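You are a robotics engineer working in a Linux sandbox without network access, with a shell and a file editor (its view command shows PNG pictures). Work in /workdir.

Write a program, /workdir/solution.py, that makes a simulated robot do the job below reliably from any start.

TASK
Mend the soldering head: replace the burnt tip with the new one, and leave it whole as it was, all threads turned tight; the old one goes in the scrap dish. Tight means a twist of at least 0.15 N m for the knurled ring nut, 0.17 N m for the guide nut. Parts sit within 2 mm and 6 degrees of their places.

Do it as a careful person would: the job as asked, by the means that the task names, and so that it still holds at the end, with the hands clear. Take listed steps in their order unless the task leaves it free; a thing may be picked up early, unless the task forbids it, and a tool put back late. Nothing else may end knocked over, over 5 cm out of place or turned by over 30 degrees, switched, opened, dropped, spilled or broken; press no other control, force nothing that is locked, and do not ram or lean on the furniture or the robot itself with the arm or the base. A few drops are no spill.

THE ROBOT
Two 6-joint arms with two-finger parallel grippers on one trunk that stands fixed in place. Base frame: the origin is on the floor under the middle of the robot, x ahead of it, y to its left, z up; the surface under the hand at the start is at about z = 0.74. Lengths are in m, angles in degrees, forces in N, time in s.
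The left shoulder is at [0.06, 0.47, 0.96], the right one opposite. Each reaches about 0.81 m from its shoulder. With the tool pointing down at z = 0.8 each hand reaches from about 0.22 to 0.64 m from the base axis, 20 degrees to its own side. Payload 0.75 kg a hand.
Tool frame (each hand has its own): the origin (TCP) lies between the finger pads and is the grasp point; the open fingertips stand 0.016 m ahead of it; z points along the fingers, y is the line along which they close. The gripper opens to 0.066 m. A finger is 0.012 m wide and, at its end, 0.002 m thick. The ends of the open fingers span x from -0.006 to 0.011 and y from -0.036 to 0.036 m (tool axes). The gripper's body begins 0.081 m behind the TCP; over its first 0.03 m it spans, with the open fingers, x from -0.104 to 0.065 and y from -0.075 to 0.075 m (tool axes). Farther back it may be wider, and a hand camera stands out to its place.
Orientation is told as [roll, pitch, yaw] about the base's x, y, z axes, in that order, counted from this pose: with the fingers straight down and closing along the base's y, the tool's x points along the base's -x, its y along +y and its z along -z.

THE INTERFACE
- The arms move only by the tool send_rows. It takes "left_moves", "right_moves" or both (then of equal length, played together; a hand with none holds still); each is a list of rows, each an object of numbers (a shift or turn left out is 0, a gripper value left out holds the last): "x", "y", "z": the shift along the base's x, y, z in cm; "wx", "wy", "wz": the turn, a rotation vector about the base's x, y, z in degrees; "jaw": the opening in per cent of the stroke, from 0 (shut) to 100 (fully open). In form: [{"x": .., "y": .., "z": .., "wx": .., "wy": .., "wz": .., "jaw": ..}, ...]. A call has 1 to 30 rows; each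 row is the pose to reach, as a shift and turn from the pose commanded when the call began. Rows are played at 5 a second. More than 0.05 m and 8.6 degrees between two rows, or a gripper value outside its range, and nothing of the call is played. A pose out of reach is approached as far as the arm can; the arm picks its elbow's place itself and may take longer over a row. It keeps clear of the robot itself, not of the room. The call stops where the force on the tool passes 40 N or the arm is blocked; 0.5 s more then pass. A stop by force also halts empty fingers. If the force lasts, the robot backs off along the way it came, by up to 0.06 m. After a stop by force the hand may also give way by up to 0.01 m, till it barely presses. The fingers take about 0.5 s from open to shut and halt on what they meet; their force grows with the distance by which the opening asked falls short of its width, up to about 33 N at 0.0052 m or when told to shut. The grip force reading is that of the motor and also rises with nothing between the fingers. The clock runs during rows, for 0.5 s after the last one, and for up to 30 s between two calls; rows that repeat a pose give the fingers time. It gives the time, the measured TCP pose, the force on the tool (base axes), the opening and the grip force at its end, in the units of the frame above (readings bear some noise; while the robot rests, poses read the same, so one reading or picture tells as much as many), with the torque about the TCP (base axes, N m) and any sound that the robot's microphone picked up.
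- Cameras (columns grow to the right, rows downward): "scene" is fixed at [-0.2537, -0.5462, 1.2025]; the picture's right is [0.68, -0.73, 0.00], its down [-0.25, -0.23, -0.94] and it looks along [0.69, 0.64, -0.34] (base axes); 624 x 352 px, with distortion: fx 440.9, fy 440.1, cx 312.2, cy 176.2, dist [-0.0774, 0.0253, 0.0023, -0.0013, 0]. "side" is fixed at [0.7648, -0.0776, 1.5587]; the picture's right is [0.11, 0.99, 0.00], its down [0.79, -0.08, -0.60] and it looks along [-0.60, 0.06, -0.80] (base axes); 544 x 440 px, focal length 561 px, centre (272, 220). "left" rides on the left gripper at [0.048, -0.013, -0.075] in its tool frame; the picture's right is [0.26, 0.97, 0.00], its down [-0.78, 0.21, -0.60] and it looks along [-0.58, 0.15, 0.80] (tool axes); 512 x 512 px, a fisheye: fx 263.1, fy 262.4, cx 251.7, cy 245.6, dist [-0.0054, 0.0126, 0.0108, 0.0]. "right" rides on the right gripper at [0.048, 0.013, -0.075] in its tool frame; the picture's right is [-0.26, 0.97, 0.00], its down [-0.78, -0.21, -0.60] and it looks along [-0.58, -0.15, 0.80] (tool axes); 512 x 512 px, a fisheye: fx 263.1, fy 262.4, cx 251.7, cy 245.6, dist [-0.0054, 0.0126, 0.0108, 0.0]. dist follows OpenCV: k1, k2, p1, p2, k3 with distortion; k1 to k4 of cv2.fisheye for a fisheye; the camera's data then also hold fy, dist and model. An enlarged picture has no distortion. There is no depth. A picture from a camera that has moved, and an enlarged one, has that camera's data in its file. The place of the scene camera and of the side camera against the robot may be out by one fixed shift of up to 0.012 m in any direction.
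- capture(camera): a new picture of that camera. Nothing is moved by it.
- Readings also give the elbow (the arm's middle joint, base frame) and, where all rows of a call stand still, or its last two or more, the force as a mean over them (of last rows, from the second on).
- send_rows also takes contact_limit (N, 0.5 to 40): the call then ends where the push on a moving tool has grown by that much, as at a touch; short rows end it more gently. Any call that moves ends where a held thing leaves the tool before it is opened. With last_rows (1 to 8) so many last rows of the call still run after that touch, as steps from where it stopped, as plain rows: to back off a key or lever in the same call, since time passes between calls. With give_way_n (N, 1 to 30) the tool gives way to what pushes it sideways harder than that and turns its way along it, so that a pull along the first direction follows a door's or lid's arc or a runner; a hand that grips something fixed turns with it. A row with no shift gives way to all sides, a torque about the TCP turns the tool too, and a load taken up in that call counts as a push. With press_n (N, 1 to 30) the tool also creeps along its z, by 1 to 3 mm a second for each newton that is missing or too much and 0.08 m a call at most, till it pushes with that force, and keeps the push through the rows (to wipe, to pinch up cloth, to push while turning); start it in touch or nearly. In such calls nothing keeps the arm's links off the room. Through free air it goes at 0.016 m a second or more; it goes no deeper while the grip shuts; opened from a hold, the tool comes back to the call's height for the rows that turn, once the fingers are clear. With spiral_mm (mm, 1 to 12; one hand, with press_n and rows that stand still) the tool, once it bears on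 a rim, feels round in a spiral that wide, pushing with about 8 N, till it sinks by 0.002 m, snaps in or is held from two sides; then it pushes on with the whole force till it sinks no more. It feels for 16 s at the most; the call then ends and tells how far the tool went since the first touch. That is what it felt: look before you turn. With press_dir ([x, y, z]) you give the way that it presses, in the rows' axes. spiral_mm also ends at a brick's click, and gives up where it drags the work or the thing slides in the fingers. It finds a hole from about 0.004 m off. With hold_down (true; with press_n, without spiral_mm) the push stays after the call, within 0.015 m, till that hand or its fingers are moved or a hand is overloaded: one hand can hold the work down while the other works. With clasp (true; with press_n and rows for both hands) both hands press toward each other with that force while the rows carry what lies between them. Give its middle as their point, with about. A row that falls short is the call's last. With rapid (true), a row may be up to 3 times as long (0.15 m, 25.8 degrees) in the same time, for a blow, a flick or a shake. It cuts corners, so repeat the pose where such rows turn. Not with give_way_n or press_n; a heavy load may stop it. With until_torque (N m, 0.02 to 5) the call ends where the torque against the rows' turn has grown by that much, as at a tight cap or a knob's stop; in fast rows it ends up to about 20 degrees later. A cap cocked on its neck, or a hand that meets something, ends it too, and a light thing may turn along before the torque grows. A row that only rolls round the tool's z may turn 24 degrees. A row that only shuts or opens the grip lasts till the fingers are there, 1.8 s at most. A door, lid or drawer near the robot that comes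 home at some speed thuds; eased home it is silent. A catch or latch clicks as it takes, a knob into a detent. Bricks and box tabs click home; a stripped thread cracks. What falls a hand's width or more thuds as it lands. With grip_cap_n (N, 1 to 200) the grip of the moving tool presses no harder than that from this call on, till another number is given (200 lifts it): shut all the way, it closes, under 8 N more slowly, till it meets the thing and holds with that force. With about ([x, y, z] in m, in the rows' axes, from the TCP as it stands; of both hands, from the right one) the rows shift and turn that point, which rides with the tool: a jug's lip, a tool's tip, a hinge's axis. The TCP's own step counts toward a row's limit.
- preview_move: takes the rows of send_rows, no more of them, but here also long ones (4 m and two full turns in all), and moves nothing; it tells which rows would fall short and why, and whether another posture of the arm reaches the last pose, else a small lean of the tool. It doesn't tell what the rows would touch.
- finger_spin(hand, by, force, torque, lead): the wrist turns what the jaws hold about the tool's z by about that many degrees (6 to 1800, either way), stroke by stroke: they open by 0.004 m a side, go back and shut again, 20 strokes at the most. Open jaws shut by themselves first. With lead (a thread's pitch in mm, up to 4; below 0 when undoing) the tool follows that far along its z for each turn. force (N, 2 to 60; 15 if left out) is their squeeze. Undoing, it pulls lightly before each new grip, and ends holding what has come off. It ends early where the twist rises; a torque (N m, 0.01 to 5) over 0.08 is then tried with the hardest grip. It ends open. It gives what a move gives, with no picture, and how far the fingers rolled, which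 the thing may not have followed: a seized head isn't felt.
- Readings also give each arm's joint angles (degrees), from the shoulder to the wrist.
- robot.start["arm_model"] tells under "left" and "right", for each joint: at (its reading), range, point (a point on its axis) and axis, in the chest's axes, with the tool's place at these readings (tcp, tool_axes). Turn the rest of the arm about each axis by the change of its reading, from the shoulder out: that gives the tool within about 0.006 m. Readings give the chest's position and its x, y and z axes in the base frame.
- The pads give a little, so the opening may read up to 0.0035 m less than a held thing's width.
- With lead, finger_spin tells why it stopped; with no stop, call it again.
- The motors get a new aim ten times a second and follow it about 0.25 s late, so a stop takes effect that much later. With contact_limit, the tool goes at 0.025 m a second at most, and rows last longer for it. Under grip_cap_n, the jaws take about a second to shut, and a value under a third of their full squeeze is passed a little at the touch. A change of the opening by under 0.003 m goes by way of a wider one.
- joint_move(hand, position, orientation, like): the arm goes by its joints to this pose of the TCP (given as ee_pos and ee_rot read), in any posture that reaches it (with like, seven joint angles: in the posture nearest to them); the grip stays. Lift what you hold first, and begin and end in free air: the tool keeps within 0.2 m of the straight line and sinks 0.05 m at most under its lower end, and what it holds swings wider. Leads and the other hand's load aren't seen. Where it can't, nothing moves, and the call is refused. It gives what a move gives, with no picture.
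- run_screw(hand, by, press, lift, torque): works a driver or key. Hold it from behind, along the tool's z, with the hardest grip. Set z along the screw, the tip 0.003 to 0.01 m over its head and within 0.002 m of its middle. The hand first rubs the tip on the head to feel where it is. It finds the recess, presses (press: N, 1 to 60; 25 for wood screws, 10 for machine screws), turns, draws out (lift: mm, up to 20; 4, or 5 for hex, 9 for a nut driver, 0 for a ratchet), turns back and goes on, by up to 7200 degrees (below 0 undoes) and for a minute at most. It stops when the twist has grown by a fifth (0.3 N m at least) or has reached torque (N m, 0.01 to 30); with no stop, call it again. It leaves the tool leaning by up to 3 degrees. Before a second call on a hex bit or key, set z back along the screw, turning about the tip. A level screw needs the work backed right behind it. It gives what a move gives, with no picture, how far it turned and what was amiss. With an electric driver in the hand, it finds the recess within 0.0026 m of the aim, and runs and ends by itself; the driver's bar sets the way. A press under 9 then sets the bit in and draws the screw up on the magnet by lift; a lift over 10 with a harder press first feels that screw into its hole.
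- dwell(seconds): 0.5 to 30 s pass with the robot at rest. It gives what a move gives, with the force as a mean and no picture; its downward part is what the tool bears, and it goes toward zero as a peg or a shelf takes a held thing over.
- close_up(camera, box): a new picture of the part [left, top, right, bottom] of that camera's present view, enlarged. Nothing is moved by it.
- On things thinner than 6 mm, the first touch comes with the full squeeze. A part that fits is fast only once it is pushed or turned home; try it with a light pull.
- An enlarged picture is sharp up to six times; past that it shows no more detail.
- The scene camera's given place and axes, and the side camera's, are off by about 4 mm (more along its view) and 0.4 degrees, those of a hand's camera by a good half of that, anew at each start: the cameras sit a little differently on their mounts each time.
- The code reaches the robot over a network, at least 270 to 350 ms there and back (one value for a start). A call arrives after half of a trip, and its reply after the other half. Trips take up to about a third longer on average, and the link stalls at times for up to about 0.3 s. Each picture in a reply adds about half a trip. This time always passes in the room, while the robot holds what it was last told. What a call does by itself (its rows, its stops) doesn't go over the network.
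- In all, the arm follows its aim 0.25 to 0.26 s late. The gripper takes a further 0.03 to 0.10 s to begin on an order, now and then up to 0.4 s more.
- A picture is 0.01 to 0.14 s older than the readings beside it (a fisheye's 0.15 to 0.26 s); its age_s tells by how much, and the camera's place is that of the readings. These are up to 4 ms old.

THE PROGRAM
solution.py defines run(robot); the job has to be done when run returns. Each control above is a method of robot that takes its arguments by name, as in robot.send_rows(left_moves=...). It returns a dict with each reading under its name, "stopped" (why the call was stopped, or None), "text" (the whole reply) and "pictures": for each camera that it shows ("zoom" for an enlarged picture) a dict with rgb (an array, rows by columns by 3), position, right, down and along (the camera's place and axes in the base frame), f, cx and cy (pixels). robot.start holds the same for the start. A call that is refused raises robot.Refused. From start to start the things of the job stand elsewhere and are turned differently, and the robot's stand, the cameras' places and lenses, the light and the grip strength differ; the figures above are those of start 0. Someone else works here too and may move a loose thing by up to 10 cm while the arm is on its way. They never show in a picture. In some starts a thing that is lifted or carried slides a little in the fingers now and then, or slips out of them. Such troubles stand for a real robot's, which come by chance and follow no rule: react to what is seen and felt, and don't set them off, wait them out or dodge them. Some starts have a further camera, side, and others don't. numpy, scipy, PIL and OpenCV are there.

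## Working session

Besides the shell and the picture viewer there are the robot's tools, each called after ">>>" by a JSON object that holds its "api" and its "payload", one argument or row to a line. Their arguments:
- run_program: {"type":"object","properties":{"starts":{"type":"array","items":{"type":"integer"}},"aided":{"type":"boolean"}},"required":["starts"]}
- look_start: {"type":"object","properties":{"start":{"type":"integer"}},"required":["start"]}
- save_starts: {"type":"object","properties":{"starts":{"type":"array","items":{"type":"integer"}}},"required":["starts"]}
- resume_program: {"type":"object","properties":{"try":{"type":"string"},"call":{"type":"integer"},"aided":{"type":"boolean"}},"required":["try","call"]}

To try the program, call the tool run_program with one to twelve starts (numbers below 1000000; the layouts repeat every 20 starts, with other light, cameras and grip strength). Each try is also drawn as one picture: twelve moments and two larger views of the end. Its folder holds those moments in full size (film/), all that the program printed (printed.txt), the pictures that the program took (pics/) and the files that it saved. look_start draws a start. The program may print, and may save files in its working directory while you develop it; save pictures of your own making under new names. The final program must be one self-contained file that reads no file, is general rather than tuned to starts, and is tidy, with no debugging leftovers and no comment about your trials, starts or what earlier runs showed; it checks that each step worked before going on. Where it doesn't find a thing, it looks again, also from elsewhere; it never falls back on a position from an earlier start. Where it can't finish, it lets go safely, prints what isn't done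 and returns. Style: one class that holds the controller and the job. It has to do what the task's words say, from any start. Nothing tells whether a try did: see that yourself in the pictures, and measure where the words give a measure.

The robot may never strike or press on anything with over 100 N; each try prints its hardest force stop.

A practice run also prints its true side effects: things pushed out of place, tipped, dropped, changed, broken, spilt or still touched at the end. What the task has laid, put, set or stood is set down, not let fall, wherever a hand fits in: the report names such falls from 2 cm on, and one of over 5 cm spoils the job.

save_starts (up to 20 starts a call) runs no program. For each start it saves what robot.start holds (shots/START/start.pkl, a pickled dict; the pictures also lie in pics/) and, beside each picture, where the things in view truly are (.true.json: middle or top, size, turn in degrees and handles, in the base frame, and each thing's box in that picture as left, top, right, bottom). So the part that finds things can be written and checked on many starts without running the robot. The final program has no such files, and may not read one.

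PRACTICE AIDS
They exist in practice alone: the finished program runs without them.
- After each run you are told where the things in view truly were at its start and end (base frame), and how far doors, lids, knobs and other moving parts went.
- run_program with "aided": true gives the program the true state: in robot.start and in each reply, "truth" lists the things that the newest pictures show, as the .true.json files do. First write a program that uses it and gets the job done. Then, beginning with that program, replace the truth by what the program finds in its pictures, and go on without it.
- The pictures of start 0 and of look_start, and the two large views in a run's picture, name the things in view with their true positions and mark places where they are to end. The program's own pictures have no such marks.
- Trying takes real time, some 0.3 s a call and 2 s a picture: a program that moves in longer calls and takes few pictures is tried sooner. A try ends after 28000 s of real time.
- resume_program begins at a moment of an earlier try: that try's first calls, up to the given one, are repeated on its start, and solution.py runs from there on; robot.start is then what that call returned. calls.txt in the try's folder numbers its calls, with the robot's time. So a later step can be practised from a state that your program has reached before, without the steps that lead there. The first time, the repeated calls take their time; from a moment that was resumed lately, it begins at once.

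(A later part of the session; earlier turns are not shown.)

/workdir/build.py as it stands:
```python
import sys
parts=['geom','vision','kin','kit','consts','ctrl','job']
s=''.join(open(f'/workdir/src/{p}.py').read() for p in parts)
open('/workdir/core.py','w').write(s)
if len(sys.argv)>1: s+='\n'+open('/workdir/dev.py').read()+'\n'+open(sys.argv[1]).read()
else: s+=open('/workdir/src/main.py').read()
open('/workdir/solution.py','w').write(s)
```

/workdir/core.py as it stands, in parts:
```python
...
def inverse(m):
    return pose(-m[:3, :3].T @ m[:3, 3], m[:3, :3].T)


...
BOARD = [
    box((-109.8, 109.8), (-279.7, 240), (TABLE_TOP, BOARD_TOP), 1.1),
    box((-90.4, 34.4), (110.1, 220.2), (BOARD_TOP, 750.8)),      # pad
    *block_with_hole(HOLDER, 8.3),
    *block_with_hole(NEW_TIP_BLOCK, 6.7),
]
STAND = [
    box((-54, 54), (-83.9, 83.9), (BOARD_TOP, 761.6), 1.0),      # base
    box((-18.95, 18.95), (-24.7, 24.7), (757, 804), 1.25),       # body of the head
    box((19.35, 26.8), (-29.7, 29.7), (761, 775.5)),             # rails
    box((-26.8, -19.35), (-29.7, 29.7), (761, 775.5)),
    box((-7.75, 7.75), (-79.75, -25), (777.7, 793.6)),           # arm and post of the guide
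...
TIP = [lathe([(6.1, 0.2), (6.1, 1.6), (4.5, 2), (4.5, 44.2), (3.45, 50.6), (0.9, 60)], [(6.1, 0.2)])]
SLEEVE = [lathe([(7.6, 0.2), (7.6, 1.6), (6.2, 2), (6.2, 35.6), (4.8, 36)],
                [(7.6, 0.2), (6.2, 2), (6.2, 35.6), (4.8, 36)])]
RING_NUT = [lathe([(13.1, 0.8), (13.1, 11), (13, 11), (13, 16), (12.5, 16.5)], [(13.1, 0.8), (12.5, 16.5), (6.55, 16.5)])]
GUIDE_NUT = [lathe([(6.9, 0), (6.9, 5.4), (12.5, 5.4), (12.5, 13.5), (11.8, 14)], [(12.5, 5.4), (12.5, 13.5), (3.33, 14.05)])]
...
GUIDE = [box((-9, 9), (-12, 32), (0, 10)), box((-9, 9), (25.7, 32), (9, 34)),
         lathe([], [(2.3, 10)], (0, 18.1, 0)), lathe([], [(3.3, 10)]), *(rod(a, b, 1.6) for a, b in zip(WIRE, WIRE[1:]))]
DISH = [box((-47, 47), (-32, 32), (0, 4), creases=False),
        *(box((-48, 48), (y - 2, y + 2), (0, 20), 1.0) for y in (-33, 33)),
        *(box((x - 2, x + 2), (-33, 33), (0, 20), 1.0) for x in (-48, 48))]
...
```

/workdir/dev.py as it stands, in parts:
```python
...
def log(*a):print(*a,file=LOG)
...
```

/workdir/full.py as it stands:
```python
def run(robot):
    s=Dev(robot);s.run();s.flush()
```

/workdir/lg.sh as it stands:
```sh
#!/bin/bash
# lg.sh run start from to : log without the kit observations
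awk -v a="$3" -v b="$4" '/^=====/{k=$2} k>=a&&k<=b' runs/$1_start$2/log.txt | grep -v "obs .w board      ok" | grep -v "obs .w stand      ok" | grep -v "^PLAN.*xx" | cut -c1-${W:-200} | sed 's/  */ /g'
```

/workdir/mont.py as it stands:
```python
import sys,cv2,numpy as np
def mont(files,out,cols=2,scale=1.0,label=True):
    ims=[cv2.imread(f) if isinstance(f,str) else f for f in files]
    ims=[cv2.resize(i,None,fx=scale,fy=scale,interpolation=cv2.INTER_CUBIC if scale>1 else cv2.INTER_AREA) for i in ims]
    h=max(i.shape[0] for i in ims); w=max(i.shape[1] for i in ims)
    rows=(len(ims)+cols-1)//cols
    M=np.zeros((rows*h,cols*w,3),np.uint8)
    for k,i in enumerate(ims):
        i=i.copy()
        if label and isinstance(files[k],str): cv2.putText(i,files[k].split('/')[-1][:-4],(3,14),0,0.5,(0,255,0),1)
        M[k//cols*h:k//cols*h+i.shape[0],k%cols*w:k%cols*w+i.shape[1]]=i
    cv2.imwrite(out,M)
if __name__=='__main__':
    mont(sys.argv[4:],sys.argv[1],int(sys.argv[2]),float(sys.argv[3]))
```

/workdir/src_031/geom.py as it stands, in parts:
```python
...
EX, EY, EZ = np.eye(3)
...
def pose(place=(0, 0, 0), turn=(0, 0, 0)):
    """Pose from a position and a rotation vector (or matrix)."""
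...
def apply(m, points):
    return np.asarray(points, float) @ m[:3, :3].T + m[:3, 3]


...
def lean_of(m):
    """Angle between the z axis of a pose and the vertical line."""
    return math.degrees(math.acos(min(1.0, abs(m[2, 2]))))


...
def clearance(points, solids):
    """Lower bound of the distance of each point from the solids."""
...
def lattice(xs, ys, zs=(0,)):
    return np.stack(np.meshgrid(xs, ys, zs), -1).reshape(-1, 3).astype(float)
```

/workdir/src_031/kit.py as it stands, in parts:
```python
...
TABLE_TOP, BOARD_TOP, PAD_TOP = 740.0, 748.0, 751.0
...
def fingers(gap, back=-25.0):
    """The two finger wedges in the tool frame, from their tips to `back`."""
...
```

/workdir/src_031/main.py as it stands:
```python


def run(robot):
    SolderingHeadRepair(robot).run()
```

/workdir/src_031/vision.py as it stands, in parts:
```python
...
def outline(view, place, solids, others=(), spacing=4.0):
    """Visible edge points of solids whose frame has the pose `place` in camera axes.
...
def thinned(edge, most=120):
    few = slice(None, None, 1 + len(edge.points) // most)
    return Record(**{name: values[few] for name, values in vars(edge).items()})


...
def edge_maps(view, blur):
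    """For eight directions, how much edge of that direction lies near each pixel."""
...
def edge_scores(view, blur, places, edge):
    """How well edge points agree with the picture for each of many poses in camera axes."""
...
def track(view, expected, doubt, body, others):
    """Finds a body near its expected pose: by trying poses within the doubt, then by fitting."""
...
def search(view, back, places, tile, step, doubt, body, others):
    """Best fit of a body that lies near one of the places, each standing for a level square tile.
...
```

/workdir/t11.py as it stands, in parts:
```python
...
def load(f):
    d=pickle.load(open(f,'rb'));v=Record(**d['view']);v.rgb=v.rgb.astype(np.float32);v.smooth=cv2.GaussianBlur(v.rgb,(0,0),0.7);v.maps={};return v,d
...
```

```bash
cd /workdir; for s in 0 6 21 22 23 25 28 30 31 35 38; do echo $s; ./lg.sh 031 $s 5 5 | grep -E "PLAN|gap l|gap r|settle 0.6" | head -3 | cut -c1-170;  ./lg.sh 031 $s 5 5 | grep -A4 -E "gap (l|r) .* gap 11" | grep glide| head -2| cut -c1-170; done
```

```text
0
PLAN sleeve ('left', 'lean 0') 0.0s
 157 settle 0.6 calls 2 [-0.24 -0.77 0.02 -0.06 0.03 -0.22] -> [-0.56 0.17 -0.19 0.21 0.18 0.08]
 158 gap l tcp [ -0.34 -2.23 873.6 ] z [-0.27 0. ] hd -59.4 gap 11.5 F [-3.8 4. 0.6] M [-0.07 -0.12 -0.04] q [56. 39. 68. -1. 74. -6.] g 11.2
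 159 glide l tcp [ -0.69 -1.81 883.3 ] z [-0.37 0.17] hd -59.4 gap 11.5 F [ 1.9 -3.2 0. ] M [ 0.16 0.02 -0.03] q [56. 38. 67. -1. 76. -6.] g 11.9
 160 glide l tcp [ -0.55 -1.38 947.64] z [-0.39 0.16] hd -59.8 gap 11.5 F [ 2. -4.3 -0.1] M [0.15 0.05 0.01] q [56. 36. 59. -1. 87. -7.] g 11.7
6
PLAN sleeve ('left', 'lean 0') 0.0s
 140 settle 0.6 calls 4 [-0.98 -0.17 0.3 -0.09 -0.06 -0.28] -> [-0.17 -0.6 0.18 -0.23 -0.21 -0.18]
 141 gap l tcp [ -1.75 -4.42 872.45] z [-0.42 0.44] hd -42.8 gap 11.5 F [ 1.6 -0.8 -0.4] M [-0.08 -0.12 -0.01] q [40. 23. 94. 1. 62. -3.] g 12.0
 142 glide l tcp [ -2.31 -4.46 882.21] z [-0.62 0.51] hd -42.7 gap 11.5 F [-0.3 0.4 -2.7] M [-0.1 -0.04 0.05] q [40. 23. 93. 1. 63. -3.] g 12.2
 143 glide l tcp [ -2.27 -4.33 946.63] z [-0.49 0.52] hd -42.6 gap 11.5 F [ 2.6 -2. 0. ] M [ 0.16 0.06 -0.03] q [40. 18. 87. 1. 74. -3.] g 12.3
21
PLAN sleeve ('left', 'lean 0') 0.0s
 155 settle 0.6 calls 2 [-0.72 -0.22 -1. -0.13 0.15 0.04] -> [ 0.45 0.3 0.57 0.09 -0.06 -0.03]
 156 gap l tcp [ 1.32 -1.84 874.4 ] z [ 0.01 -0.29] hd -44.4 gap 11.6 F [-0.9 0.1 0.2] M [-0.01 -0.01 -0.01] q [50. 44. 57. 4. 78. 6.] g 9.8
 157 glide l tcp [ 1.5 -1.92 881.91] z [-0.19 -0.06] hd -44.4 gap 11.6 F [ 4.5 -5.6 -1.9] M [-0.03 0.03 0. ] q [50. 44. 56. 4. 80. 6.] g 9.6
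 158 glide l tcp [ 1.79 -1.74 950.3 ] z [ 0.19 -0.38] hd -44.2 gap 11.6 F [ 5.1 -6.1 1.8] M [ 0.1 0.07 -0.04] q [50. 42. 46. 4. 91. 6.] g 9.4
22
PLAN sleeve ('left', 'lean 0') 0.0s
 134 settle 0.6 calls 1 [ 0.72 -0.29 0.29 -0.13 -0.02 -0.19] -> [-0.2 0.59 0.03 0.17 0.26 -0.17]
 135 gap l tcp [ -0.33 -4.9 873.1 ] z [ 0.36 -0.11] hd -58.8 gap 11.4 F [-1.1 1.9 -0.2] M [ 0.05 -0.03 -0.03] q [52. 31. 81. 1. 70. -8.] g 11.4
 136 glide l tcp [ -0.36 -4.48 880.22] z [0.04 0.29] hd -58.8 gap 11.4 F [ 1.5 -2.2 -1.2] M [ 0.05 -0.01 -0.05] q [52. 31. 80. 1. 72. -8.] g 11.8
 137 glide l tcp [ -0.77 -4.5 945.71] z [0.25 0.08] hd -58.9 gap 11.4 F [ 3.9 -6.1 0.5] M [0.16 0.1 0.02] q [52. 27. 74. 1. 82. -8.] g 12.3
23
PLAN sleeve ('left', 'lean 0') 0.0s
 131 settle 0.6 calls 0 [ 0.15 0.04 0.24 0.02 -0.14 -0.01] -> [ 0.15 0.04 0.24 0.02 -0.14 -0.01]
 132 gap l tcp [ 0.07 -6.75 872.76] z [ 0.08 -0.07] hd -41.3 gap 11.5 F [ 0.8 -0.8 0.1] M [-0.08 -0.13 0. ] q [ 39. 12. 112. 1. 54. -1.] g 12.1
 133 glide l tcp [ -0.39 -6.51 883.19] z [-0.13 -0.01] hd -41.3 gap 11.5 F [ 1.1 -1. -2.1] M [ 0.02 0. -0.02] q [ 39. 11. 111. 1. 57. -1.] g 12.2
 134 glide l tcp [ -0.94 -6.62 947.02] z [-0.07 0.06] hd -41.3 gap 11.5 F [-0.2 -0.4 -1.1] M [0.09 0.03 0.03] q [ 39. 6. 105. 1. 68. -1.] g 11.7
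25
PLAN sleeve ('left', 'lean 0') 0.0s
 157 settle 0.6 calls 0 [-0.49 0.18 -0.41 -0.19 0.05 -0.21] -> [-0.49 0.18 -0.41 -0.19 0.05 -0.21]
 158 gap l tcp [ 0.09 -3.31 873.33] z [-0.02 0.26] hd -45.2 gap 11.5 F [ 3.3 -3.2 0.7] M [0.1 0.02 0. ] q [47. 35. 73. 4. 70. 4.] g 12.6
 159 glide l tcp [ -0.63 -2.65 883.43] z [-0.28 0.42] hd -45.2 gap 11.3 F [ 1.8 -2.1 0.2] M [ 0.18 0.04 -0.03] q [47. 35. 72. 4. 72. 4.] g 9.2
!!!!! TROUBLE 160 Trouble('the sleeve left the fingers') ['<lambda>:1337', 'shelve:1200', 'carry:1184', 'take:1124', 'glide:1448', 'glide:815', 'follow:1452', 'follow:798
28
PLAN sleeve ('left', 'lean 0') 0.0s
 155 settle 0.6 calls 0 [ 0.1 -0.1 0.46 -0.09 -0. -0.21] -> [ 0.1 -0.1 0.46 -0.09 -0. -0.21]
 156 gap l tcp [ -0.02 -4.22 872.66] z [-0.07 0.01] hd -44.7 gap 11.6 F [ 0.9 0.4 -0.3] M [ 0.07 0.05 -0.02] q [48. 23. 94. 2. 62. 5.] g 11.4
 157 glide l tcp [ -0.43 -3.14 881.5 ] z [-0.21 0.31] hd -44.7 gap 11.6 F [ 3.1 -1.2 -1.6] M [-0.04 0.05 -0.03] q [48. 23. 93. 2. 64. 5.] g 11.1
 158 glide l tcp [ -1.17 -3.39 945.84] z [-0.24 0.12] hd -44.8 gap 11.6 F [ 1.8 -2. -1.1] M [0. 0.09 0.03] q [48. 18. 87. 2. 74. 5.] g 11.2
30
PLAN sleeve ('left', 'lean 0') 0.0s
 142 settle 0.6 calls 2 [ 0.12 -0.09 -1.72 0.11 0.21 -0.23] -> [-0.34 0.21 0.96 0.08 0.07 -0.03]
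 143 gap l tcp [ -1.76 -6.13 872.26] z [-0.02 -0.14] hd -58.4 gap 11.5 F [-0.9 2.5 -0.4] M [ 0. -0.04 0. ] q [54. 30. 83. 1. 65. -6.] g 11.6
 144 glide l tcp [ -2.14 -6.44 880.8 ] z [-0.45 0.2 ] hd -58.5 gap 11.5 F [ 1.4 -2.6 -2.8] M [-0.04 -0.03 0.01] q [54. 30. 82. 1. 67. -6.] g 11.8
 145 glide l tcp [ -1.27 -5.52 946.62] z [ 0.08 -0.07] hd -58.5 gap 11.5 F [ 3.4 -4.2 0.1] M [0.12 0.16 0.03] q [54. 26. 76. 0. 77. -6.] g 11.3
31
PLAN sleeve ('left', 'lean 0') 0.0s
 165 settle 0.6 calls 4 [-0.51 0.3 1.81 -0.04 -0.06 -0.15] -> [-0.24 0.48 1.33 -0.17 0.23 -0.04]
 166 gap l tcp [ -0.14 -4.76 871.88] z [0.23 0.17] hd -45.8 gap 11.5 F [ 2.9 -1.7 1.1] M [0.09 0.15 0. ] q [45. 46. 55. -2. 81. -4.] g 11.1
 167 glide l tcp [ 0.11 -4.44 880.57] z [0.09 0.31] hd -45.8 gap 11.5 F [ 3.1 -3.3 -1.8] M [-0.05 -0.06 0.04] q [45. 46. 54. -2. 82. -4.] g 11.3
 168 glide l tcp [ 0.01 -4.58 946.09] z [0.28 0.22] hd -45.8 gap 11.5 F [ 6.3 -6.6 0.8] M [0.07 0.12 0.02] q [45. 44. 44. -2. 93. -4.] g 11.4
35
PLAN sleeve ('left', 'lean 0') 0.0s
 139 settle 0.6 calls 1 [-0.77 -0.21 0.45 -0.03 0.07 -0.21] -> [ 0.25 0.2 0.36 -0.1 0. 0.09]
 140 gap l tcp [ -1.01 -4.34 872.93] z [-0.21 0.17] hd -44.9 gap 11.5 F [-1.9 0.6 -0.5] M [-0.06 -0.19 -0.01] q [39. 25. 93. 0. 65. -6.] g 11.2
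 141 glide l tcp [ -0.39 -4.97 881.96] z [-0.49 0.32] hd -44.9 gap 11.5 F [ 5.9 -3.1 -0.8] M [0.01 0.13 0.04] q [39. 24. 91. 0. 67. -6.] g 11.4
 142 glide l tcp [ -0.99 -4.54 947.43] z [-0.27 0.11] hd -44.9 gap 11.5 F [ 4.9 -3.8 0.2] M [0.03 0.16 0. ] q [39. 20. 85. 0. 77. -6.] g 10.8
38
PLAN sleeve ('left', 'lean 0') 0.0s
 138 settle 0.6 calls 2 [ 0.29 -1.05 0.54 -0.09 -0.06 0.17] -> [0.11 0.47 0.26 0.14 0.16 0.09]
 139 gap l tcp [ -2.01 -4.19 872.74] z [-0.13 0.03] hd -46.2 gap 11.4 F [-0.6 1.9 -0.7] M [ 0.1 -0.02 -0.04] q [46. 24. 93. 6. 67. 3.] g 12.6
 140 glide l tcp [ -1.67 -4.17 881.56] z [-0.29 0.28] hd -46.0 gap 11.4 F [ 3.4 -1.6 -1.1] M [0.03 0.17 0. ] q [46. 24. 92. 6. 69. 3.] g 12.7
 141 glide l tcp [ -1.79 -4.46 947.08] z [-0.1 0.24] hd -46.2 gap 11.4 F [ 0.3 -0.6 -2.8] M [-0.14 -0.06 0.05] q [46. 19. 85. 6. 79. 3.] g 12.5
```

```bash
cd /workdir; cat > t15.py <<'E'
import json,glob,numpy as np,re,pickle
for k in range(20):
    T={}
    for f in glob.glob(f'shots/{k}/**/*.true.json',recursive=True):
        d=json.load(open(f))
        for t in (d if isinstance(d,list) else d.get('things',d.get('truth',[]))):
            if 'centre' in t:T[t['name']]=t
    b=np.array(T['brown kit board']['centre'])*1000+[0,20,0]
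    print(k,b[:2],[(n,np.round(np.array(t['centre'])*1000-b*[1,1,0]).tolist(),t['yaw']) for n,t in T.items() if 'dish' in n])
print({n:(t['centre'],t.get('size')) for n,t in T.items()})
fs=[]
for s in (0,6,21,22,28,30,31,35,38):
    L=open(f'runs/031_start{s}/log.txt').read()
    n=int(re.search(r'MARK 7 (\d+)',L)[1])-1
    f=glob.glob(f'runs/031_start{s}/d{n:04d}*');fs+=f
    g=sorted(glob.glob(f'runs/031_start{s}/v0*.pkl'))
    for x in g:
        if int(x[-8:-4])>=n:
            t=pickle.load(open(x,'rb'))['truth'];print(s,[(np.array(t[k]['centre'])*1000,t[k]['yaw'],t[k]['tilt']) for k in ('burnt tip','scrap dish')]);break
open('v/list','w').write(' '.join(fs))
E
python t15.py; python mont.py v/a.png 3 0.9 $(cat v/list)
```

```text
0 [350.  40.] [('scrap dish', [25.0, -274.0, 758.0], 52.0)]
1 [400.  40.] [('scrap dish', [35.0, -258.0, 758.0], 25.0)]
2 [350.  90.] [('scrap dish', [-20.0, -213.0, 758.0], 86.0)]
3 [350. 240.] [('scrap dish', [59.0, -281.0, 758.0], 127.0)]
4 [400.  90.] [('scrap dish', [56.0, -272.0, 758.0], 94.0)]
5 [400.  90.] [('scrap dish', [-29.0, -169.0, 758.0], 75.0)]
6 [400. 190.] [('scrap dish', [-45.0, -185.0, 758.0], -90.0)]
7 [400. 190.] [('scrap dish', [34.0, -254.0, 758.0], 10.0)]
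8 [350. 140.] [('scrap dish', [50.0, -278.0, 758.0], 88.0)]
9 [400.  90.] [('scrap dish', [-35.0, -227.0, 758.0], 38.0)]
10 [350.  90.] [('scrap dish', [-18.0, -152.0, 758.0], -96.0)]
11 [450.  90.] [('scrap dish', [-45.0, -185.0, 758.0], -90.0)]
12 [400.  90.] [('scrap dish', [-45.0, -185.0, 758.0], -90.0)]
13 [400.  90.] [('scrap dish', [-35.0, -203.0, 758.0], -164.0)]
14 [400. 190.] [('scrap dish', [-45.0, -185.0, 758.0], -90.0)]
15 [400. 190.] [('scrap dish', [-33.0, -184.0, 758.0], 28.0)]
16 [350.  90.] [('scrap dish', [-45.0, -185.0, 758.0], -90.0)]
17 [400.  90.] [('scrap dish', [2.0, -260.0, 758.0], 36.0)]
18 [350. 140.] [('scrap dish', [18.0, -274.0, 758.0], 68.0)]
19 [400. 190.] [('scrap dish', [-45.0, -185.0, 758.0], -90.0)]
{'new tip': ([0.45, 0.01, 0.778], [0.012, 0.012, 0.06]), 'tip sleeve': ([0.4, 0.19, 0.852], [0.015, 0.014, 0.036]), 'wire guide': ([0.4, 0.148, 0.878], [0.079, 0.018, 0.06]), 'knurled ring nut': ([0.4, 0.19, 0.833], [0.026, 0.025, 0.016]), 'guide nut': ([0.4, 0.12, 0.865], [0.025, 0.024, 0.014]), 'burnt tip': ([0.4, 0.19, 0.862], [0.012, 0.012, 0.06]), 'service stand': ([0.4, 0.19, 0.809], [0.17, 0.11, 0.122]), 'scrap dish': ([0.355, 0.005, 0.758], [0.1, 0.07, 0.02]), 'brown kit board': ([0.4, 0.17, 0.751], [0.52, 0.22, 0.022])}
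0 [(array([ 379., -239.,  757.]), -170.0, 92), (array([ 375., -234.,  758.]), 52.0, 0)]
6 [(array([347.,  -4., 757.]), -51.0, 92), (array([355.,   5., 758.]), -90.0, 0)]
21 [(array([ 431., -213.,  757.]), 75.0, 92), (array([ 435., -218.,  758.]), 25.0, 0)]
22 [(array([ 326., -117.,  757.]), 47.0, 92), (array([ 330., -123.,  758.]), 87.0, 0)]
28 [(array([ 396., -135.,  757.]), -142.0, 92), (array([ 400., -138.,  758.]), 88.0, 0)]
30 [(array([335., -63., 757.]), -136.0, 92), (array([332., -62., 758.]), -96.0, 0)]
31 [(array([400., -89., 757.]), 51.0, 92), (array([405., -95., 758.]), -90.0, 0)]
35 [(array([356.,   5., 757.]), -109.0, 92), (array([367.,   6., 758.]), 28.0, 0)]
38 [(array([ 364., -128.,  757.]), -161.0, 92), (array([ 368., -134.,  758.]), 68.0, 0)]
```

View /workdir/v/a.png

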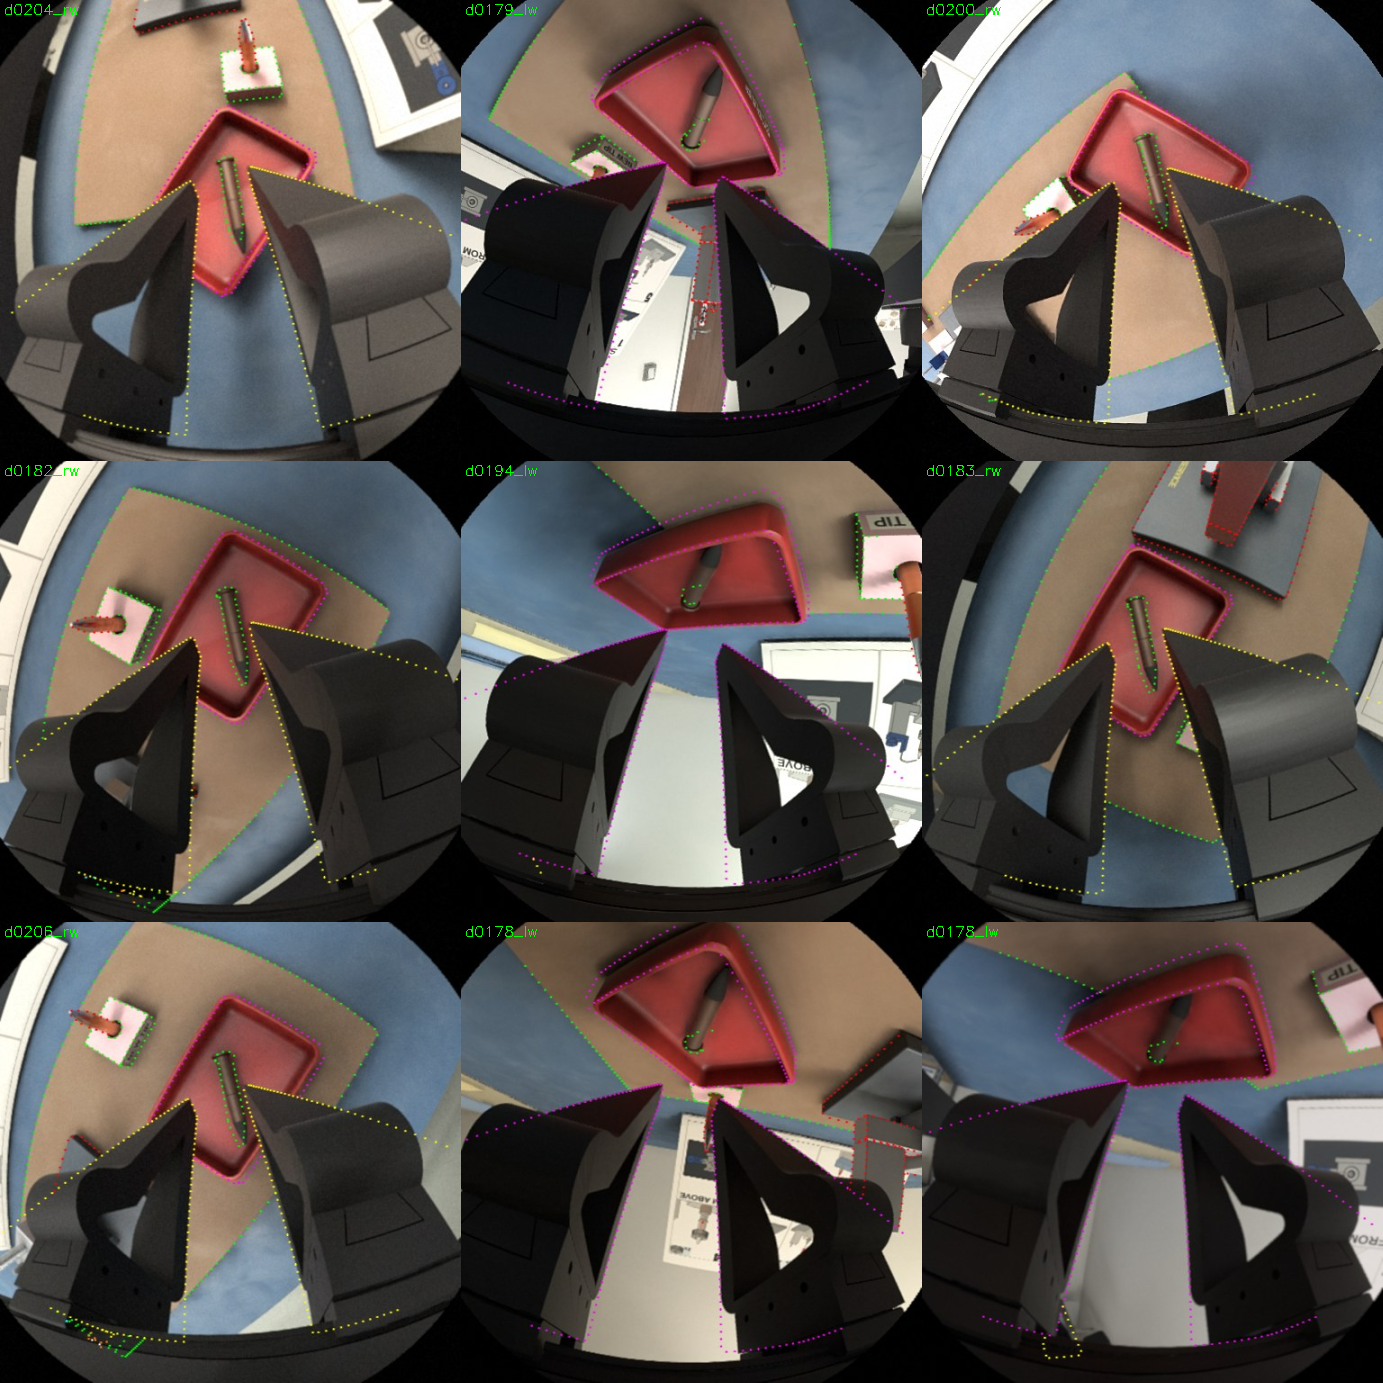

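```bash
cd /workdir
python build.py full.py; cat > t16.py <<'E'
import pickle,glob,sys,time,re
from core import *
np.set_printoptions(linewidth=200,suppress=True,precision=2)
M={'board':BOARD,'stand':STAND,'guide nut':GUIDE_NUT,'wire guide':GUIDE,'ring nut':RING_NUT,'sleeve':SLEEVE,'burnt tip':TIP,'new tip':TIP,'scrap dish':DISH}
H={'guide nut':14,'wire guide':34,'ring nut':16,'sleeve':36,'burnt tip':60,'new tip':60}
def load(f):
    d=pickle.load(open(f,'rb'));v=Record(**d['view']);v.rgb=cv2.imdecode(v.rgb,1).astype(np.float32);v.smooth=cv2.GaussianBlur(v.rgb,(0,0),0.7);v.maps={}
    return v,d
if __name__=='__main__':
  for s in (0,6,22,30):
    for f in sorted(glob.glob(f'runs/031_start{s}/v0*.pkl')):
        v,d=load(f)
        if not v.model:continue
        b=inverse(d['poses']['board']);cam=b[:3,3]
        if cam[2]>995: print(f,cam,(b@d['poses'][d['arm']])[:3,3])
E
python t16.py | head -70
```

```text
runs/031_start0/v0001.pkl [ -65.17 -168.77 1121.64] [ -17.7  -180.57 1049.54]
runs/031_start0/v0008.pkl [ -41.49 -109.47 1012.31] [ -4.57 -78.63 939.62]
runs/031_start0/v0057.pkl [ -42.63  -30.29 1011.03] [ -4.69 -69.81 940.45]
runs/031_start0/v0071.pkl [-109.01  173.28 1032.01] [-61.66 144.23 962.04]
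runs/031_start0/v0084.pkl [ -14.17   -7.27 1009.09] [ -0.79 -56.28 935.55]
runs/031_start0/v0097.pkl [ -11.3   215.35 1029.36] [  1.89 166.51 955.63]
runs/031_start0/v0112.pkl [  33.95   33.44 1014.73] [ -1.27  -2.15 940.61]
runs/031_start0/v0151.pkl [ -35.95   32.01 1013.88] [ -0.28  -2.91 939.57]
runs/031_start0/v0163.pkl [ -99.05  218.48 1052.65] [-55.41 192.06 979.1 ]
runs/031_start0/v0179.pkl [-47.61 -54.07 996.19] [ -1.86  -0.71 944.52]
runs/031_start0/v0195.pkl [  44.46 -297.72 1052.64] [  30.78 -289.29  966.66]
runs/031_start0/v0208.pkl [   3.06 -207.52 1005.32] [  51.41 -179.36  937.94]
runs/031_start0/v0219.pkl [ -44.15  -42.49 1039.97] [ -3.01   2.23 976.95]
runs/031_start0/v0245.pkl [ -97.33  214.92 1018.65] [-53.61 189.28 944.91]
runs/031_start0/v0255.pkl [ -36.51   31.93 1046.07] [ -0.84  -3.04 971.83]
runs/031_start0/v0257.pkl [ -35.96   31.4  1021.53] [ -0.51  -3.57 947.18]
runs/031_start0/v0273.pkl [ -38.79  -36.18 1015.5 ] [ -3.32  -0.47 941.27]
runs/031_start0/v0323.pkl [ -13.3   215.   1017.69] [  0.44 165.96 943.63]
runs/031_start0/v0337.pkl [ -17.68   -1.08 1030.43] [ -3.41 -50.45 956.66]
runs/031_start0/v0362.pkl [-102.19  170.77 1019.51] [-58.2  144.44 945.66]
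runs/031_start0/v0372.pkl [ -40.04  -26.87 1023.69] [ -0.84 -67.25 953.56]
runs/031_start0/v0393.pkl [-40.57 -30.28 995.29] [ -2.23 -67.72 923.08]
runs/031_start0/v0399.pkl [  14.96 -114.65 1015.83] [ -1.56 -68.53 943.16]
runs/031_start6/v0001.pkl [-162.95 -188.69 1126.72] [-113.41 -201.4  1047.92]
runs/031_start6/v0008.pkl [  18.49  -25.18 1018.2 ] [  2.52 -71.69 939.76]
runs/031_start6/v0047.pkl [ -45.6   -49.03 1020.89] [ -1.63 -72.29 942.62]
runs/031_start6/v0057.pkl [-108.16  157.65 1039.19] [-58.4  144.44 961.96]
runs/031_start6/v0070.pkl [ -16.    -10.65 1017.55] [ -1.46 -57.8  938.95]
runs/031_start6/v0080.pkl [ -13.07  212.49 1035.18] [  0.93 164.65 956.91]
runs/031_start6/v0093.pkl [   8.11   45.1  1020.54] [ -2.72  -3.53 942.24]
runs/031_start6/v0132.pkl [ -45.31   16.74 1020.36] [ -1.1   -6.05 941.89]
runs/031_start6/v0146.pkl [-107.2   191.54 1053.33] [-57.23 192.4  975.05]
runs/031_start6/v0160.pkl [ -15.79   -8.04 1029.96] [  0.7   -9.52 938.56]
runs/031_start6/v0162.pkl [ -15.34   -7.88 1003.83] [  1.12  -9.19 912.42]
runs/031_start6/v0170.pkl [-110.95 -257.42 1001.58] [ -55.06 -194.9   961.66]
runs/031_start6/v0183.pkl [  -2.8  -145.42 1013.  ] [  50.42 -180.09  945.1 ]
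runs/031_start6/v0196.pkl [ -52.53   24.23 1051.58] [ -1.57  -4.46 979.31]
runs/031_start6/v0212.pkl [-103.62  191.84 1021.82] [-53.48 192.15 943.57]
runs/031_start6/v0226.pkl [ -43.97   17.15 1050.93] [ -0.21  -5.63 972.19]
runs/031_start6/v0228.pkl [ -45.07   17.56 1028.14] [ -0.87  -5.63 949.78]
runs/031_start6/v0242.pkl [ -13.72  -53.47 1019.51] [ -3.12  -4.61 941.15]
runs/031_start6/v0301.pkl [ -13.87  213.53 1020.46] [  0.09 166.   941.84]
runs/031_start6/v0312.pkl [ -16.36   -9.8  1032.57] [ -1.64 -57.27 954.04]
runs/031_start6/v0333.pkl [-106.7   157.49 1021.8 ] [-57.91 145.05 943.69]
runs/031_start6/v0346.pkl [ -44.5   -51.48 1035.77] [ -0.55 -73.97 957.05]
runs/031_start6/v0354.pkl [-44.77 -51.71 995.81] [ -0.66 -72.83 916.8 ]
runs/031_start6/v0359.pkl [ -39.8   -41.82 1017.85] [ -0.31 -72.25 939.43]
runs/031_start22/v0001.pkl [ -53.67 -183.28 1115.73] [ -11.71 -198.17 1040.51]
runs/031_start22/v0008.pkl [  10.38  -25.42 1010.63] [ -3.98 -69.81 939.57]
runs/031_start22/v0042.pkl [ -34.4   -39.38 1011.25] [  0.07 -70.83 940.17]
runs/031_start22/v0052.pkl [-102.44  169.37 1030.55] [-60.73 145.84 960.23]
runs/031_start22/v0065.pkl [ -14.61   -8.54 1011.08] [ -1.18 -53.14 939.89]
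runs/031_start22/v0077.pkl [ -14.72  210.51 1027.81] [ -1.1  165.17 957.14]
runs/031_start22/v0091.pkl [  29.71   33.27 1012.46] [ -1.92  -1.13 941.33]
runs/031_start22/v0129.pkl [ -35.26   27.68 1013.48] [ -0.74  -3.95 942.27]
runs/031_start22/v0140.pkl [-100.95  203.27 1047.24] [-54.47 191.45 976.81]
runs/031_start22/v0174.pkl [ -33.29 -218.21 1052.88] [ -31.06 -202.06  966.88]
runs/031_start22/v0186.pkl [  -7.28 -219.76  997.52] [  49.64 -179.58  944.59]
runs/031_start22/v0199.pkl [ -45.73  -54.04 1022.57] [ -2.35   0.08 969.24]
runs/031_start22/v0218.pkl [-101.07  205.62 1014.41] [-55.87 194.17 943.11]
runs/031_start22/v0228.pkl [ -35.29   26.76 1043.52] [ -0.63  -4.79 972.39]
runs/031_start22/v0230.pkl [ -35.16   27.44 1023.48] [ -0.52  -4.25 952.4 ]
runs/031_start22/v0243.pkl [ -34.11  -35.11 1013.61] [ -2.86  -0.19 942.51]
runs/031_start22/v0292.pkl [ -14.64  212.14 1015.02] [ -1.35 166.95 944.06]
runs/031_start22/v0304.pkl [ -15.6    -8.16 1025.6 ] [ -0.51 -53.02 954.73]
runs/031_start22/v0321.pkl [ -98.72  168.31 1014.58] [-57.46 144.81 943.83]
runs/031_start22/v0333.pkl [ -33.99  -38.48 1026.77] [  1.22 -69.   955.42]
runs/031_start22/v0356.pkl [ -39.05  -40.1  1014.51] [ -1.43 -68.72 943.62]
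runs/031_start30/v0001.pkl [ -60.26 -188.57 1109.33] [ -17.54 -206.15 1033.6 ]
runs/031_start30/v0008.pkl [  11.43  -27.65 1018.32] [ -3.47 -69.61 943.73]
```

```bash
cd /workdir; cat > t17.py <<'E'
from t16 import *
def floor(P,xy):
    col=lattice([xy[0]],[xy[1]],np.arange(TABLE_TOP,762.1,0.4))
    ins=np.any([clearance(apply(inverse(p),col-0.2*EZ),s)<0 for p,s in P],axis=0)
    return col[ins,2].max(initial=TABLE_TOP)
def rest(tilt,h,mid): # middle at height h
    return pose(h*EZ,tilt*EY)@pose(-np.array(mid,float))
RESTS={'guide nut':[(0,7),(180,7),(90,12.5)],'sleeve':[(0,18),(92,12)],'burnt tip':[(0,30),(92,5.1)],'new tip':[(0,30),(92,5.1)],'wire guide':[(0,17)]}
def search2(view,back,places,tile,step,doubt,body,others,blur,count=8):
    across=np.arange(-tile/2,tile/2,step)+step/2
    shifts=np.array([back@pose(s) for s in lattice(across,across)]);found=[]
    for place in places:
        edge=outline(view,back@place,body.solids,others,3)
        if len(edge.points)>10:
            few=thinned(edge,60)
            sc=edge_scores(view,blur,shifts@place,few)*math.sqrt(len(edge.points))/len(few.points)
            found.append((sc.max(),shifts[sc.argmax()]@place))
    found.sort(key=lambda p:-p[0])
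    fits=[]
    for sc,p in found[:count]:
        f=track(view,p,doubt,body,others);f.sc=sc;fits.append(f)
    return sorted(fits,key=lambda f:-f.agreement*f.points**0.25)
def test(f,name,mask,blur):
    v,d=load(f);P=d['poses'];back=P['board'];b=inverse(back)
    tr=d['truth'];o=np.array(tr['brown kit board']['centre'])*[1000,1000,0]+[0,20,0]
    t=tr[{'sleeve':'tip sleeve'}.get(name,name)];true=np.array(t['centre'])*1000-o
    if name=='wire guide':true=true+[0,-28,-13]
    others=[(P[k],M[k]) for k in M if k!=name and not(name=='sleeve' and k=='ring nut')]+[(P[d['arm']],fingers(d['gaps'][d['arm']],-70))]
    body=Record(solids=M[name]+(RING_NUT if name=='sleeve' else []),middle=H[name]/2*EZ)
    sup=[(b@P[k],M[k]) for k in('board','stand','scrap dish')]
    t0=time.time()
    if mask:
        edge_maps(v,blur);m=np.ones(v.rgb.shape[:2],np.uint8)
        for p,s in others:
            for u in outline(v,p,s,[x for x in others if x[0] is not p],2).pixels:cv2.circle(m,tuple(int(x) for x in np.rint(u)),2,0,-1)
        v.maps={0:[x*m for x in v.maps[0]]}
    places=[];c=true[:2]+np.random.default_rng(1).uniform(-40,40,2)
    for xy in lattice(c[0]+np.arange(-100,101,40),c[1]+np.arange(-100,101,40)):
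        z=floor(sup,xy)
        for tilt,h in RESTS[name]:
            for hd in range(0,360,10) if tilt%180 or name=='wire guide' else (0,):
                places.append(pose(xy+z*EZ,hd*EZ)@rest(tilt,h,body.middle))
    fits=search2(v,back,places,40,2.5,np.diag(np.square([3,3,3,4,4,4.])),body,others,blur)
    err=[np.linalg.norm(apply(b@x.place,body.middle)-true) for x in fits]
    print(f[-18:],name,'%.1fs'%(time.time()-t0),' '.join('%s%.2f/%d/%.0f'%('*' if e<8 else '',x.agreement,x.points,lean_of(b@x.place)) for x,e in zip(fits,err)))
C=[(0,97,'guide nut'),(0,163,'wire guide'),(0,245,'sleeve'),(0,208,'burnt tip'),(0,208,'new tip'),(6,183,'burnt tip'),(6,212,'guide nut'),(6,301,'wire guide'),(22,186,'burnt tip'),(22,218,'sleeve'),(22,321,'guide nut')]
mask,blur=int(sys.argv[1]),float(sys.argv[2])
for s,n,name in C:test(f'runs/031_start{s}/v{n:04d}.pkl',name,mask,blur)
E
export OMP_NUM_THREADS=1; python t17.py 0 2 > v/o1 & python t17.py 1 2 > v/o2; wait; cat v/o1; echo; cat v/o2
```

```text
1_start0/v0097.pkl guide nut 5.3s *0.71/44/2 *0.67/44/2 *0.67/38/1 *0.67/38/2 *0.66/38/1 *0.65/38/2 0.00/0/90 0.00/0/90
1_start0/v0163.pkl wire guide 6.5s 0.81/31/0 0.57/56/4 0.34/97/7 0.24/91/5 0.23/87/0 0.21/83/5 0.24/49/2 0.16/74/3
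1_start0/v0245.pkl sleeve 6.6s *0.73/63/1 *0.70/64/1 0.47/47/87 0.41/63/88 0.38/59/87 0.41/40/89 0.34/73/0 0.26/37/88
1_start0/v0208.pkl burnt tip 5.2s 0.70/35/88 0.61/37/89 0.59/27/88 0.41/40/88 0.41/37/88 0.42/29/88 0.40/25/88 0.31/31/87
1_start0/v0208.pkl new tip 5.4s 0.67/43/89 0.62/43/88 0.59/44/88 0.58/41/88 0.51/17/88 0.44/27/88 0.42/26/88 0.39/23/87
1_start6/v0183.pkl burnt tip 4.4s 0.65/20/88 0.57/21/88 0.51/27/88 0.49/28/88 0.49/28/88 0.40/44/88 0.41/26/88 0.30/37/88
1_start6/v0212.pkl guide nut 5.3s *0.81/45/1 *0.81/45/1 *0.77/40/1 *0.77/39/1 0.00/0/0 0.00/0/0 0.00/0/0 0.00/0/0
1_start6/v0301.pkl wire guide 7.3s *0.77/127/1 *0.77/127/1 *0.74/126/1 0.36/78/2 0.32/101/3 0.23/119/4 0.21/114/4 0.14/96/1
_start22/v0186.pkl burnt tip 4.6s 0.56/36/88 0.63/16/87 0.51/13/88 0.41/31/88 0.39/32/89 0.41/23/88 0.44/17/88 0.27/35/86
_start22/v0218.pkl sleeve 6.7s *0.65/65/2 0.37/61/88 0.35/73/1 0.32/61/88 0.31/60/87 0.24/63/87 0.25/27/89 0.00/0/88
_start22/v0321.pkl guide nut 5.4s *0.78/47/2 *0.77/47/2 *0.78/40/2 *0.78/40/2 *0.78/40/2 *0.78/40/2 0.48/39/89 0.46/31/89

1_start0/v0097.pkl guide nut 5.5s *0.71/44/2 *0.71/43/2 *0.67/44/2 *0.67/38/1 *0.67/38/2 *0.66/38/1 *0.65/38/2 0.00/0/90
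1_start0/v0163.pkl wire guide 6.6s 0.56/81/5 0.52/64/4 0.62/28/1 0.50/17/2 0.51/11/2 0.32/54/1 0.03/9/1 0.00/0/0
1_start0/v0245.pkl sleeve 6.6s *0.73/63/1 *0.73/63/1 *0.71/63/1 *0.70/64/1 0.38/62/87 0.31/65/81 0.28/65/84 0.28/63/87
1_start0/v0208.pkl burnt tip 5.2s *0.70/46/90 *0.69/47/89 *0.67/47/88 *0.65/47/88 0.56/45/87 *0.54/42/89 *0.54/41/88 0.54/35/88
1_start0/v0208.pkl new tip 5.4s 0.68/43/89 0.62/43/88 0.54/47/88 0.52/39/89 0.51/41/88 0.38/43/86 0.41/17/88 0.00/3/86
1_start6/v0183.pkl burnt tip 4.3s 0.54/29/88 0.57/21/88 *0.41/45/87 0.48/22/88 *0.40/45/88 *0.40/45/87 *0.35/43/88 *0.34/43/88
1_start6/v0212.pkl guide nut 5.3s *0.81/45/1 *0.81/45/1 *0.80/45/1 *0.77/40/1 *0.77/39/1 *0.77/39/1 *0.75/39/1 0.48/30/89
1_start6/v0301.pkl wire guide 7.1s *0.77/127/1 *0.77/127/1 *0.75/126/1 *0.75/126/1 *0.74/126/1 0.48/119/2 0.48/120/2 0.29/102/4
_start22/v0186.pkl burnt tip 4.4s 0.56/36/88 0.51/34/88 0.47/36/88 0.58/15/88 0.32/33/88 0.35/20/88 0.00/2/89 0.00/0/88
_start22/v0218.pkl sleeve 6.7s *0.68/64/1 *0.68/64/1 *0.65/65/2 *0.36/63/89 *0.35/67/86 *0.29/63/90 0.29/62/85 0.23/61/87
_start22/v0321.pkl guide nut 5.4s *0.79/45/1 *0.78/47/2 *0.77/47/2 *0.77/46/2 *0.78/40/2 *0.78/40/2 *0.78/40/2 *0.78/40/2
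```

```bash
cd /workdir; cat mock.py; python - <<'E'
import pickle,glob,numpy as np,sys
sys.path.insert(0,'.')
from core import *
import core,__main__
d,n=pickle.load(open('runs/031_start21/state_11.pkl','rb'))
print(n)
E
./lg.sh 031 21 11 11 | head -30
```

```text
import sys,pickle,json,time,os
os.system('python build.py full.py')
os.makedirs('/tmp/mock',exist_ok=True);src=open('solution.py').read();os.chdir('/tmp/mock')
exec(src)
def truth(k):
    t={}
    for c in ('left','right','scene'):
        for x in json.load(open(f'/workdir/shots/{k}/pics/000_{c}.true.json'))['things']:
            if 'centre' in x:t[x['name']]=x
    return t
class Mock:
    class Refused(Exception):pass
    def __init__(s,k):
        s.start=pickle.load(open(f'/workdir/shots/{k}/start.pkl','rb'));s.t=0;s.q={};s.ch={};s.gap={};s.M={};s.m={};s.turn=0;s.worst=(99,None)
        for n in('left','right'):
            s.ch[n]=chain_of(s.start['arm_model'][n],np.array(s.start['chest position'])*1000);s.q[n]=s.ch[n].at.copy();s.gap[n]=66;s.M[n]=0;s.m[n]=s.ch[n].at.copy()
    def reply(s,stop=None):
        r=dict(t=s.t,text='',stopped=stop)
        for n in s.q:
            q=s.m[n]=np.clip(s.m[n],s.q[n]-LAGS[1],s.q[n]-LAGS[0]);p=forward(s.ch[n],q);j=np.zeros(7);j[s.ch[n].moving]=q
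            r.update({n+'_ee_pos':p[:3,3]/1000,n+'_ee_rot':Rotation.from_matrix(p[:3,:3]@pointing(0)).as_euler('xyz',degrees=True),n+'_joint angles':j,n+'_finger_gap':s.gap[n]/1000,n+'_contact_force':np.zeros(3),n+'_wrist_torque':-s.M[n]*p[:3,2]})
        return r
    def send_rows(s,left_moves=None,right_moves=None,**o):
        n='left' if left_moves else 'right';rows=left_moves or right_moves;assert 1<=len(rows)<=30
        p=forward(s.ch[n],s.q[n]);last=p;J=s.job;arm=J.arms[n=='right']
        for r in rows:
            g=about(p[:3,3],[r['wx'],r['wy'],r['wz']],[r['x']*10,r['y']*10,r['z']*10])@p
            d=difference(last,g);pure=np.linalg.norm(d[:3])<0.5
            assert np.linalg.norm(d[:3])<=50 and np.linalg.norm(d[3:])<=(24 if pure else 8.6),d
            last=g;q,m=solve(s.ch[n],g,s.q[n]);s.t+=0.2
            if m>0.5:print('   short',s.job.robot.n,m)
            dq=q[5]-s.q[n][5];s.q[n]=q;s.m[n]=np.clip(s.m[n],q-LAGS[1],q-LAGS[0])
            if 'jaw' in r:
                w=J.where(arm)[:3,3];near=min([p_ for p_ in J.parts if p_ is not J.old_tip or J.now!='x'],key=lambda p_:np.linalg.norm(apply(J.where(p_),p_.hold)-apply(J.hand(arm,s.m[n]),(3,0,8))))
                s.gap[n]=max(r['jaw']*.66,(arm.load or near).width)
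            if s.gap[n]<24.5 and 'tighten' in J.now:
                s.turn+=abs(dq);s.M[n]=max(0,(s.turn-2160)*0.01)
                if 'until_torque' in o and s.M[n]>0.1:s.turn=2170;return s.reply('twist')
            else:s.M[n]=0
            J.check(arm,s.m[n],s.gap[n])
        s.t+=0.8;return s.reply()
    def joint_move(s,hand,position,orientation,like):
        s.q[hand]=np.array(like)[s.ch[hand].moving];s.t+=2;return s.reply()
    def dwell(s,seconds):return s.reply()
class M(Dev):
    pictures=False;now=''
    def mark(s,n):pass
    def attempt(s,name,step):
        s.now=name;s.robot.r.turn=0;s.least=(99,'');s.maxq=np.zeros(6);n=s.robot.n;s.plans=[];t=time.process_time();ok=super().attempt(name,step)
        if VERB or s.least[0]<0.3 or 'tip' in name:print(f'  {name:38s} calls {s.robot.n-n:3d} clear %.1f %s'%s.least,s.plans,np.round(s.maxq),'%.0fs'%(time.process_time()-t))
        return ok
    def plan_carry(s,*a,**k):
        r=super().plan_carry(*a,**k);s.plans.append(r and (r[0].name,round(lean_of(r[1]))));return r
    def plan_turning(s,*a):
        r=super().plan_turning(*a);s.plans.append((r[0].name,round(lean_of(r[1]))));return r
    def check(s,arm,q,gap):
        h=s.hand(arm,q);s.maxq=np.maximum(s.maxq,np.abs(q))
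        pts=apply(h,np.r_[finger_points(gap),GRIPPER_BODY])
        for th in (s.board,s.stand,s.dish,*s.parts):
            if th is arm.load or (arm.load and th.parent is arm.load) or (th in s.parts and gap<th.width+3 and np.linalg.norm(apply(s.where(th),th.hold)-apply(h,(3,0,8)))<6):continue
            c=clearance(apply(inverse(s.where(th)),pts),th.solids).min()
            if c<s.least[0]:s.least=(c,th.name+f'@{s.robot.n}')
        c=clearance(apply(inverse(s.where(s.board)),pts),SURROUNDINGS).min()
        if c<s.least[0]:s.least=(c,f'room@{s.robot.n}')
    def survey(s):
        t=s.T;s.board.place=pose(np.array(t['burnt tip']['centre'])*[1000,1000,0]);d=t['scrap dish']
        s.dish.place=inverse(s.board.place)@pose(np.array(d['centre'])*1000-[0,0,10],d['yaw']*EZ)
    def look(s,arm):s.robot.n+=1;return None
    def inspect(s,w,p):s.robot.n+=1;return True
    def observe(s,*a,**k):return True
VERB=len(sys.argv)>2
for k in eval(sys.argv[1]):
    r=Mock(k);s=M(r);r.job=s;s.T=truth(k);print('L',k,s.T['burnt tip']['centre'][:2],s.T['scrap dish']['centre'],s.T['scrap dish']['yaw']);s.run();print('  calls',s.robot.n,'t',round(r.t))
348
===== 11 fit the guide nut
PLAN guide nut ('left', 'lean 6') 0.0s
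 349 glide l tcp [ -0.78 -51.13 936.18] z [ 0.75 -6.75] hd -89.6 gap 32.3 F [ 7. -9.5 0.5] M [ 0.06 0.14 -0.02] q [ 52. 49. 37. 7. 88. -37.] g 0.0
 miss [-0.03 0.31 6.17]
 350 sweep l tcp [-59.62 143.32 946.87] z [ 4.74 -4.68] hd -45.0 gap 32.3 F [-1.7 0.7 0.2] M [ 0.06 -0.1 0. ] q [ 44. 6. 104. 4. 62. -1.] g 0.1
 352 glide l tcp [-58.6 143.33 791.72] z [ 4.13 -4.45] hd -45.1 gap 32.3 F [-2. 1.2 -0.3] M [-0.1 -0.1 -0.01] q [ 44. 23. 114. 4. 36. -2.] g 0.0
 miss [-0.29 -0.12 -1.64]
 354 obs lz guide nut ok ag 0.74 n 442 sur 1.0 [-0.41 -0.13 0.51 -0.08 0.04 0.01] 0.1s [-58.44 142.64 758.22] z [ 0.15 -0.01] yaw -45.0 TRUE[354] [-58. 142. 758.] yaw 65.0 tilt 0
 354 settle 1.5 calls 0 [ 0.02 -0.08 -4.16 0.23 0.14 0.13] -> [ 0.02 -0.08 -4.16 0.23 0.14 0.13]
 355 glide l tcp [-59. 143.12 773.27] z [ 3.97 -4.3 ] hd -45.2 gap 32.3 F [-2. 1.7 -0.7] M [-0.06 -0.12 -0.03] q [ 44. 26. 114. 4. 33. -2.] g 0.0
 miss [ 0.02 0.12 -1.09]
 355 settle 0.6 calls 0 [ 0.02 0.12 -1.09 0.06 -0.11 0.23] -> [ 0.02 0.12 -1.09 0.06 -0.11 0.23]
 356 gap l tcp [-57.99 142.78 773.48] z [ 4.12 -4.29] hd -45.1 gap 22.9 F [-0.5 0.8 -0.3] M [ 0.1 0.06 -0.05] q [ 44. 26. 114. 4. 33. -1.] g 33.2
 357 glide l tcp [-57.18 141.59 786.38] z [ 4.29 -4.28] hd -44.9 gap 22.9 F [ 1.6 -0.8 -0.8] M [ 0.09 0.05 -0.08] q [ 44. 24. 113. 4. 35. -1.] g 32.7
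 miss [-0.86 1.18 -0.91]
 358 glide l tcp [-56.53 141.73 796.44] z [ 4.4 -4.59] hd -45.0 gap 22.9 F [ 1.3 0.1 -0.2] M [ 0.09 0.09 -0.05] q [ 44. 23. 113. 4. 37. -1.] g 33.3
 miss [-1.53 1.08 -0.97]
!!!!! TROUBLE 358 Trouble('the guide nut cannot be put down as it is held') ['<lambda>:1343', 'fit:1214', 'carry:1193']
!!!!! TROUBLE 358 Trouble('the guide nut cannot be put down as it is held') ['<lambda>:1343', 'fit:1214', 'carry:1193']
!!!!! TROUBLE 358 Trouble('the guide nut cannot be put down as it is held') ['<lambda>:1343', 'fit:1214', 'carry:1193']
```

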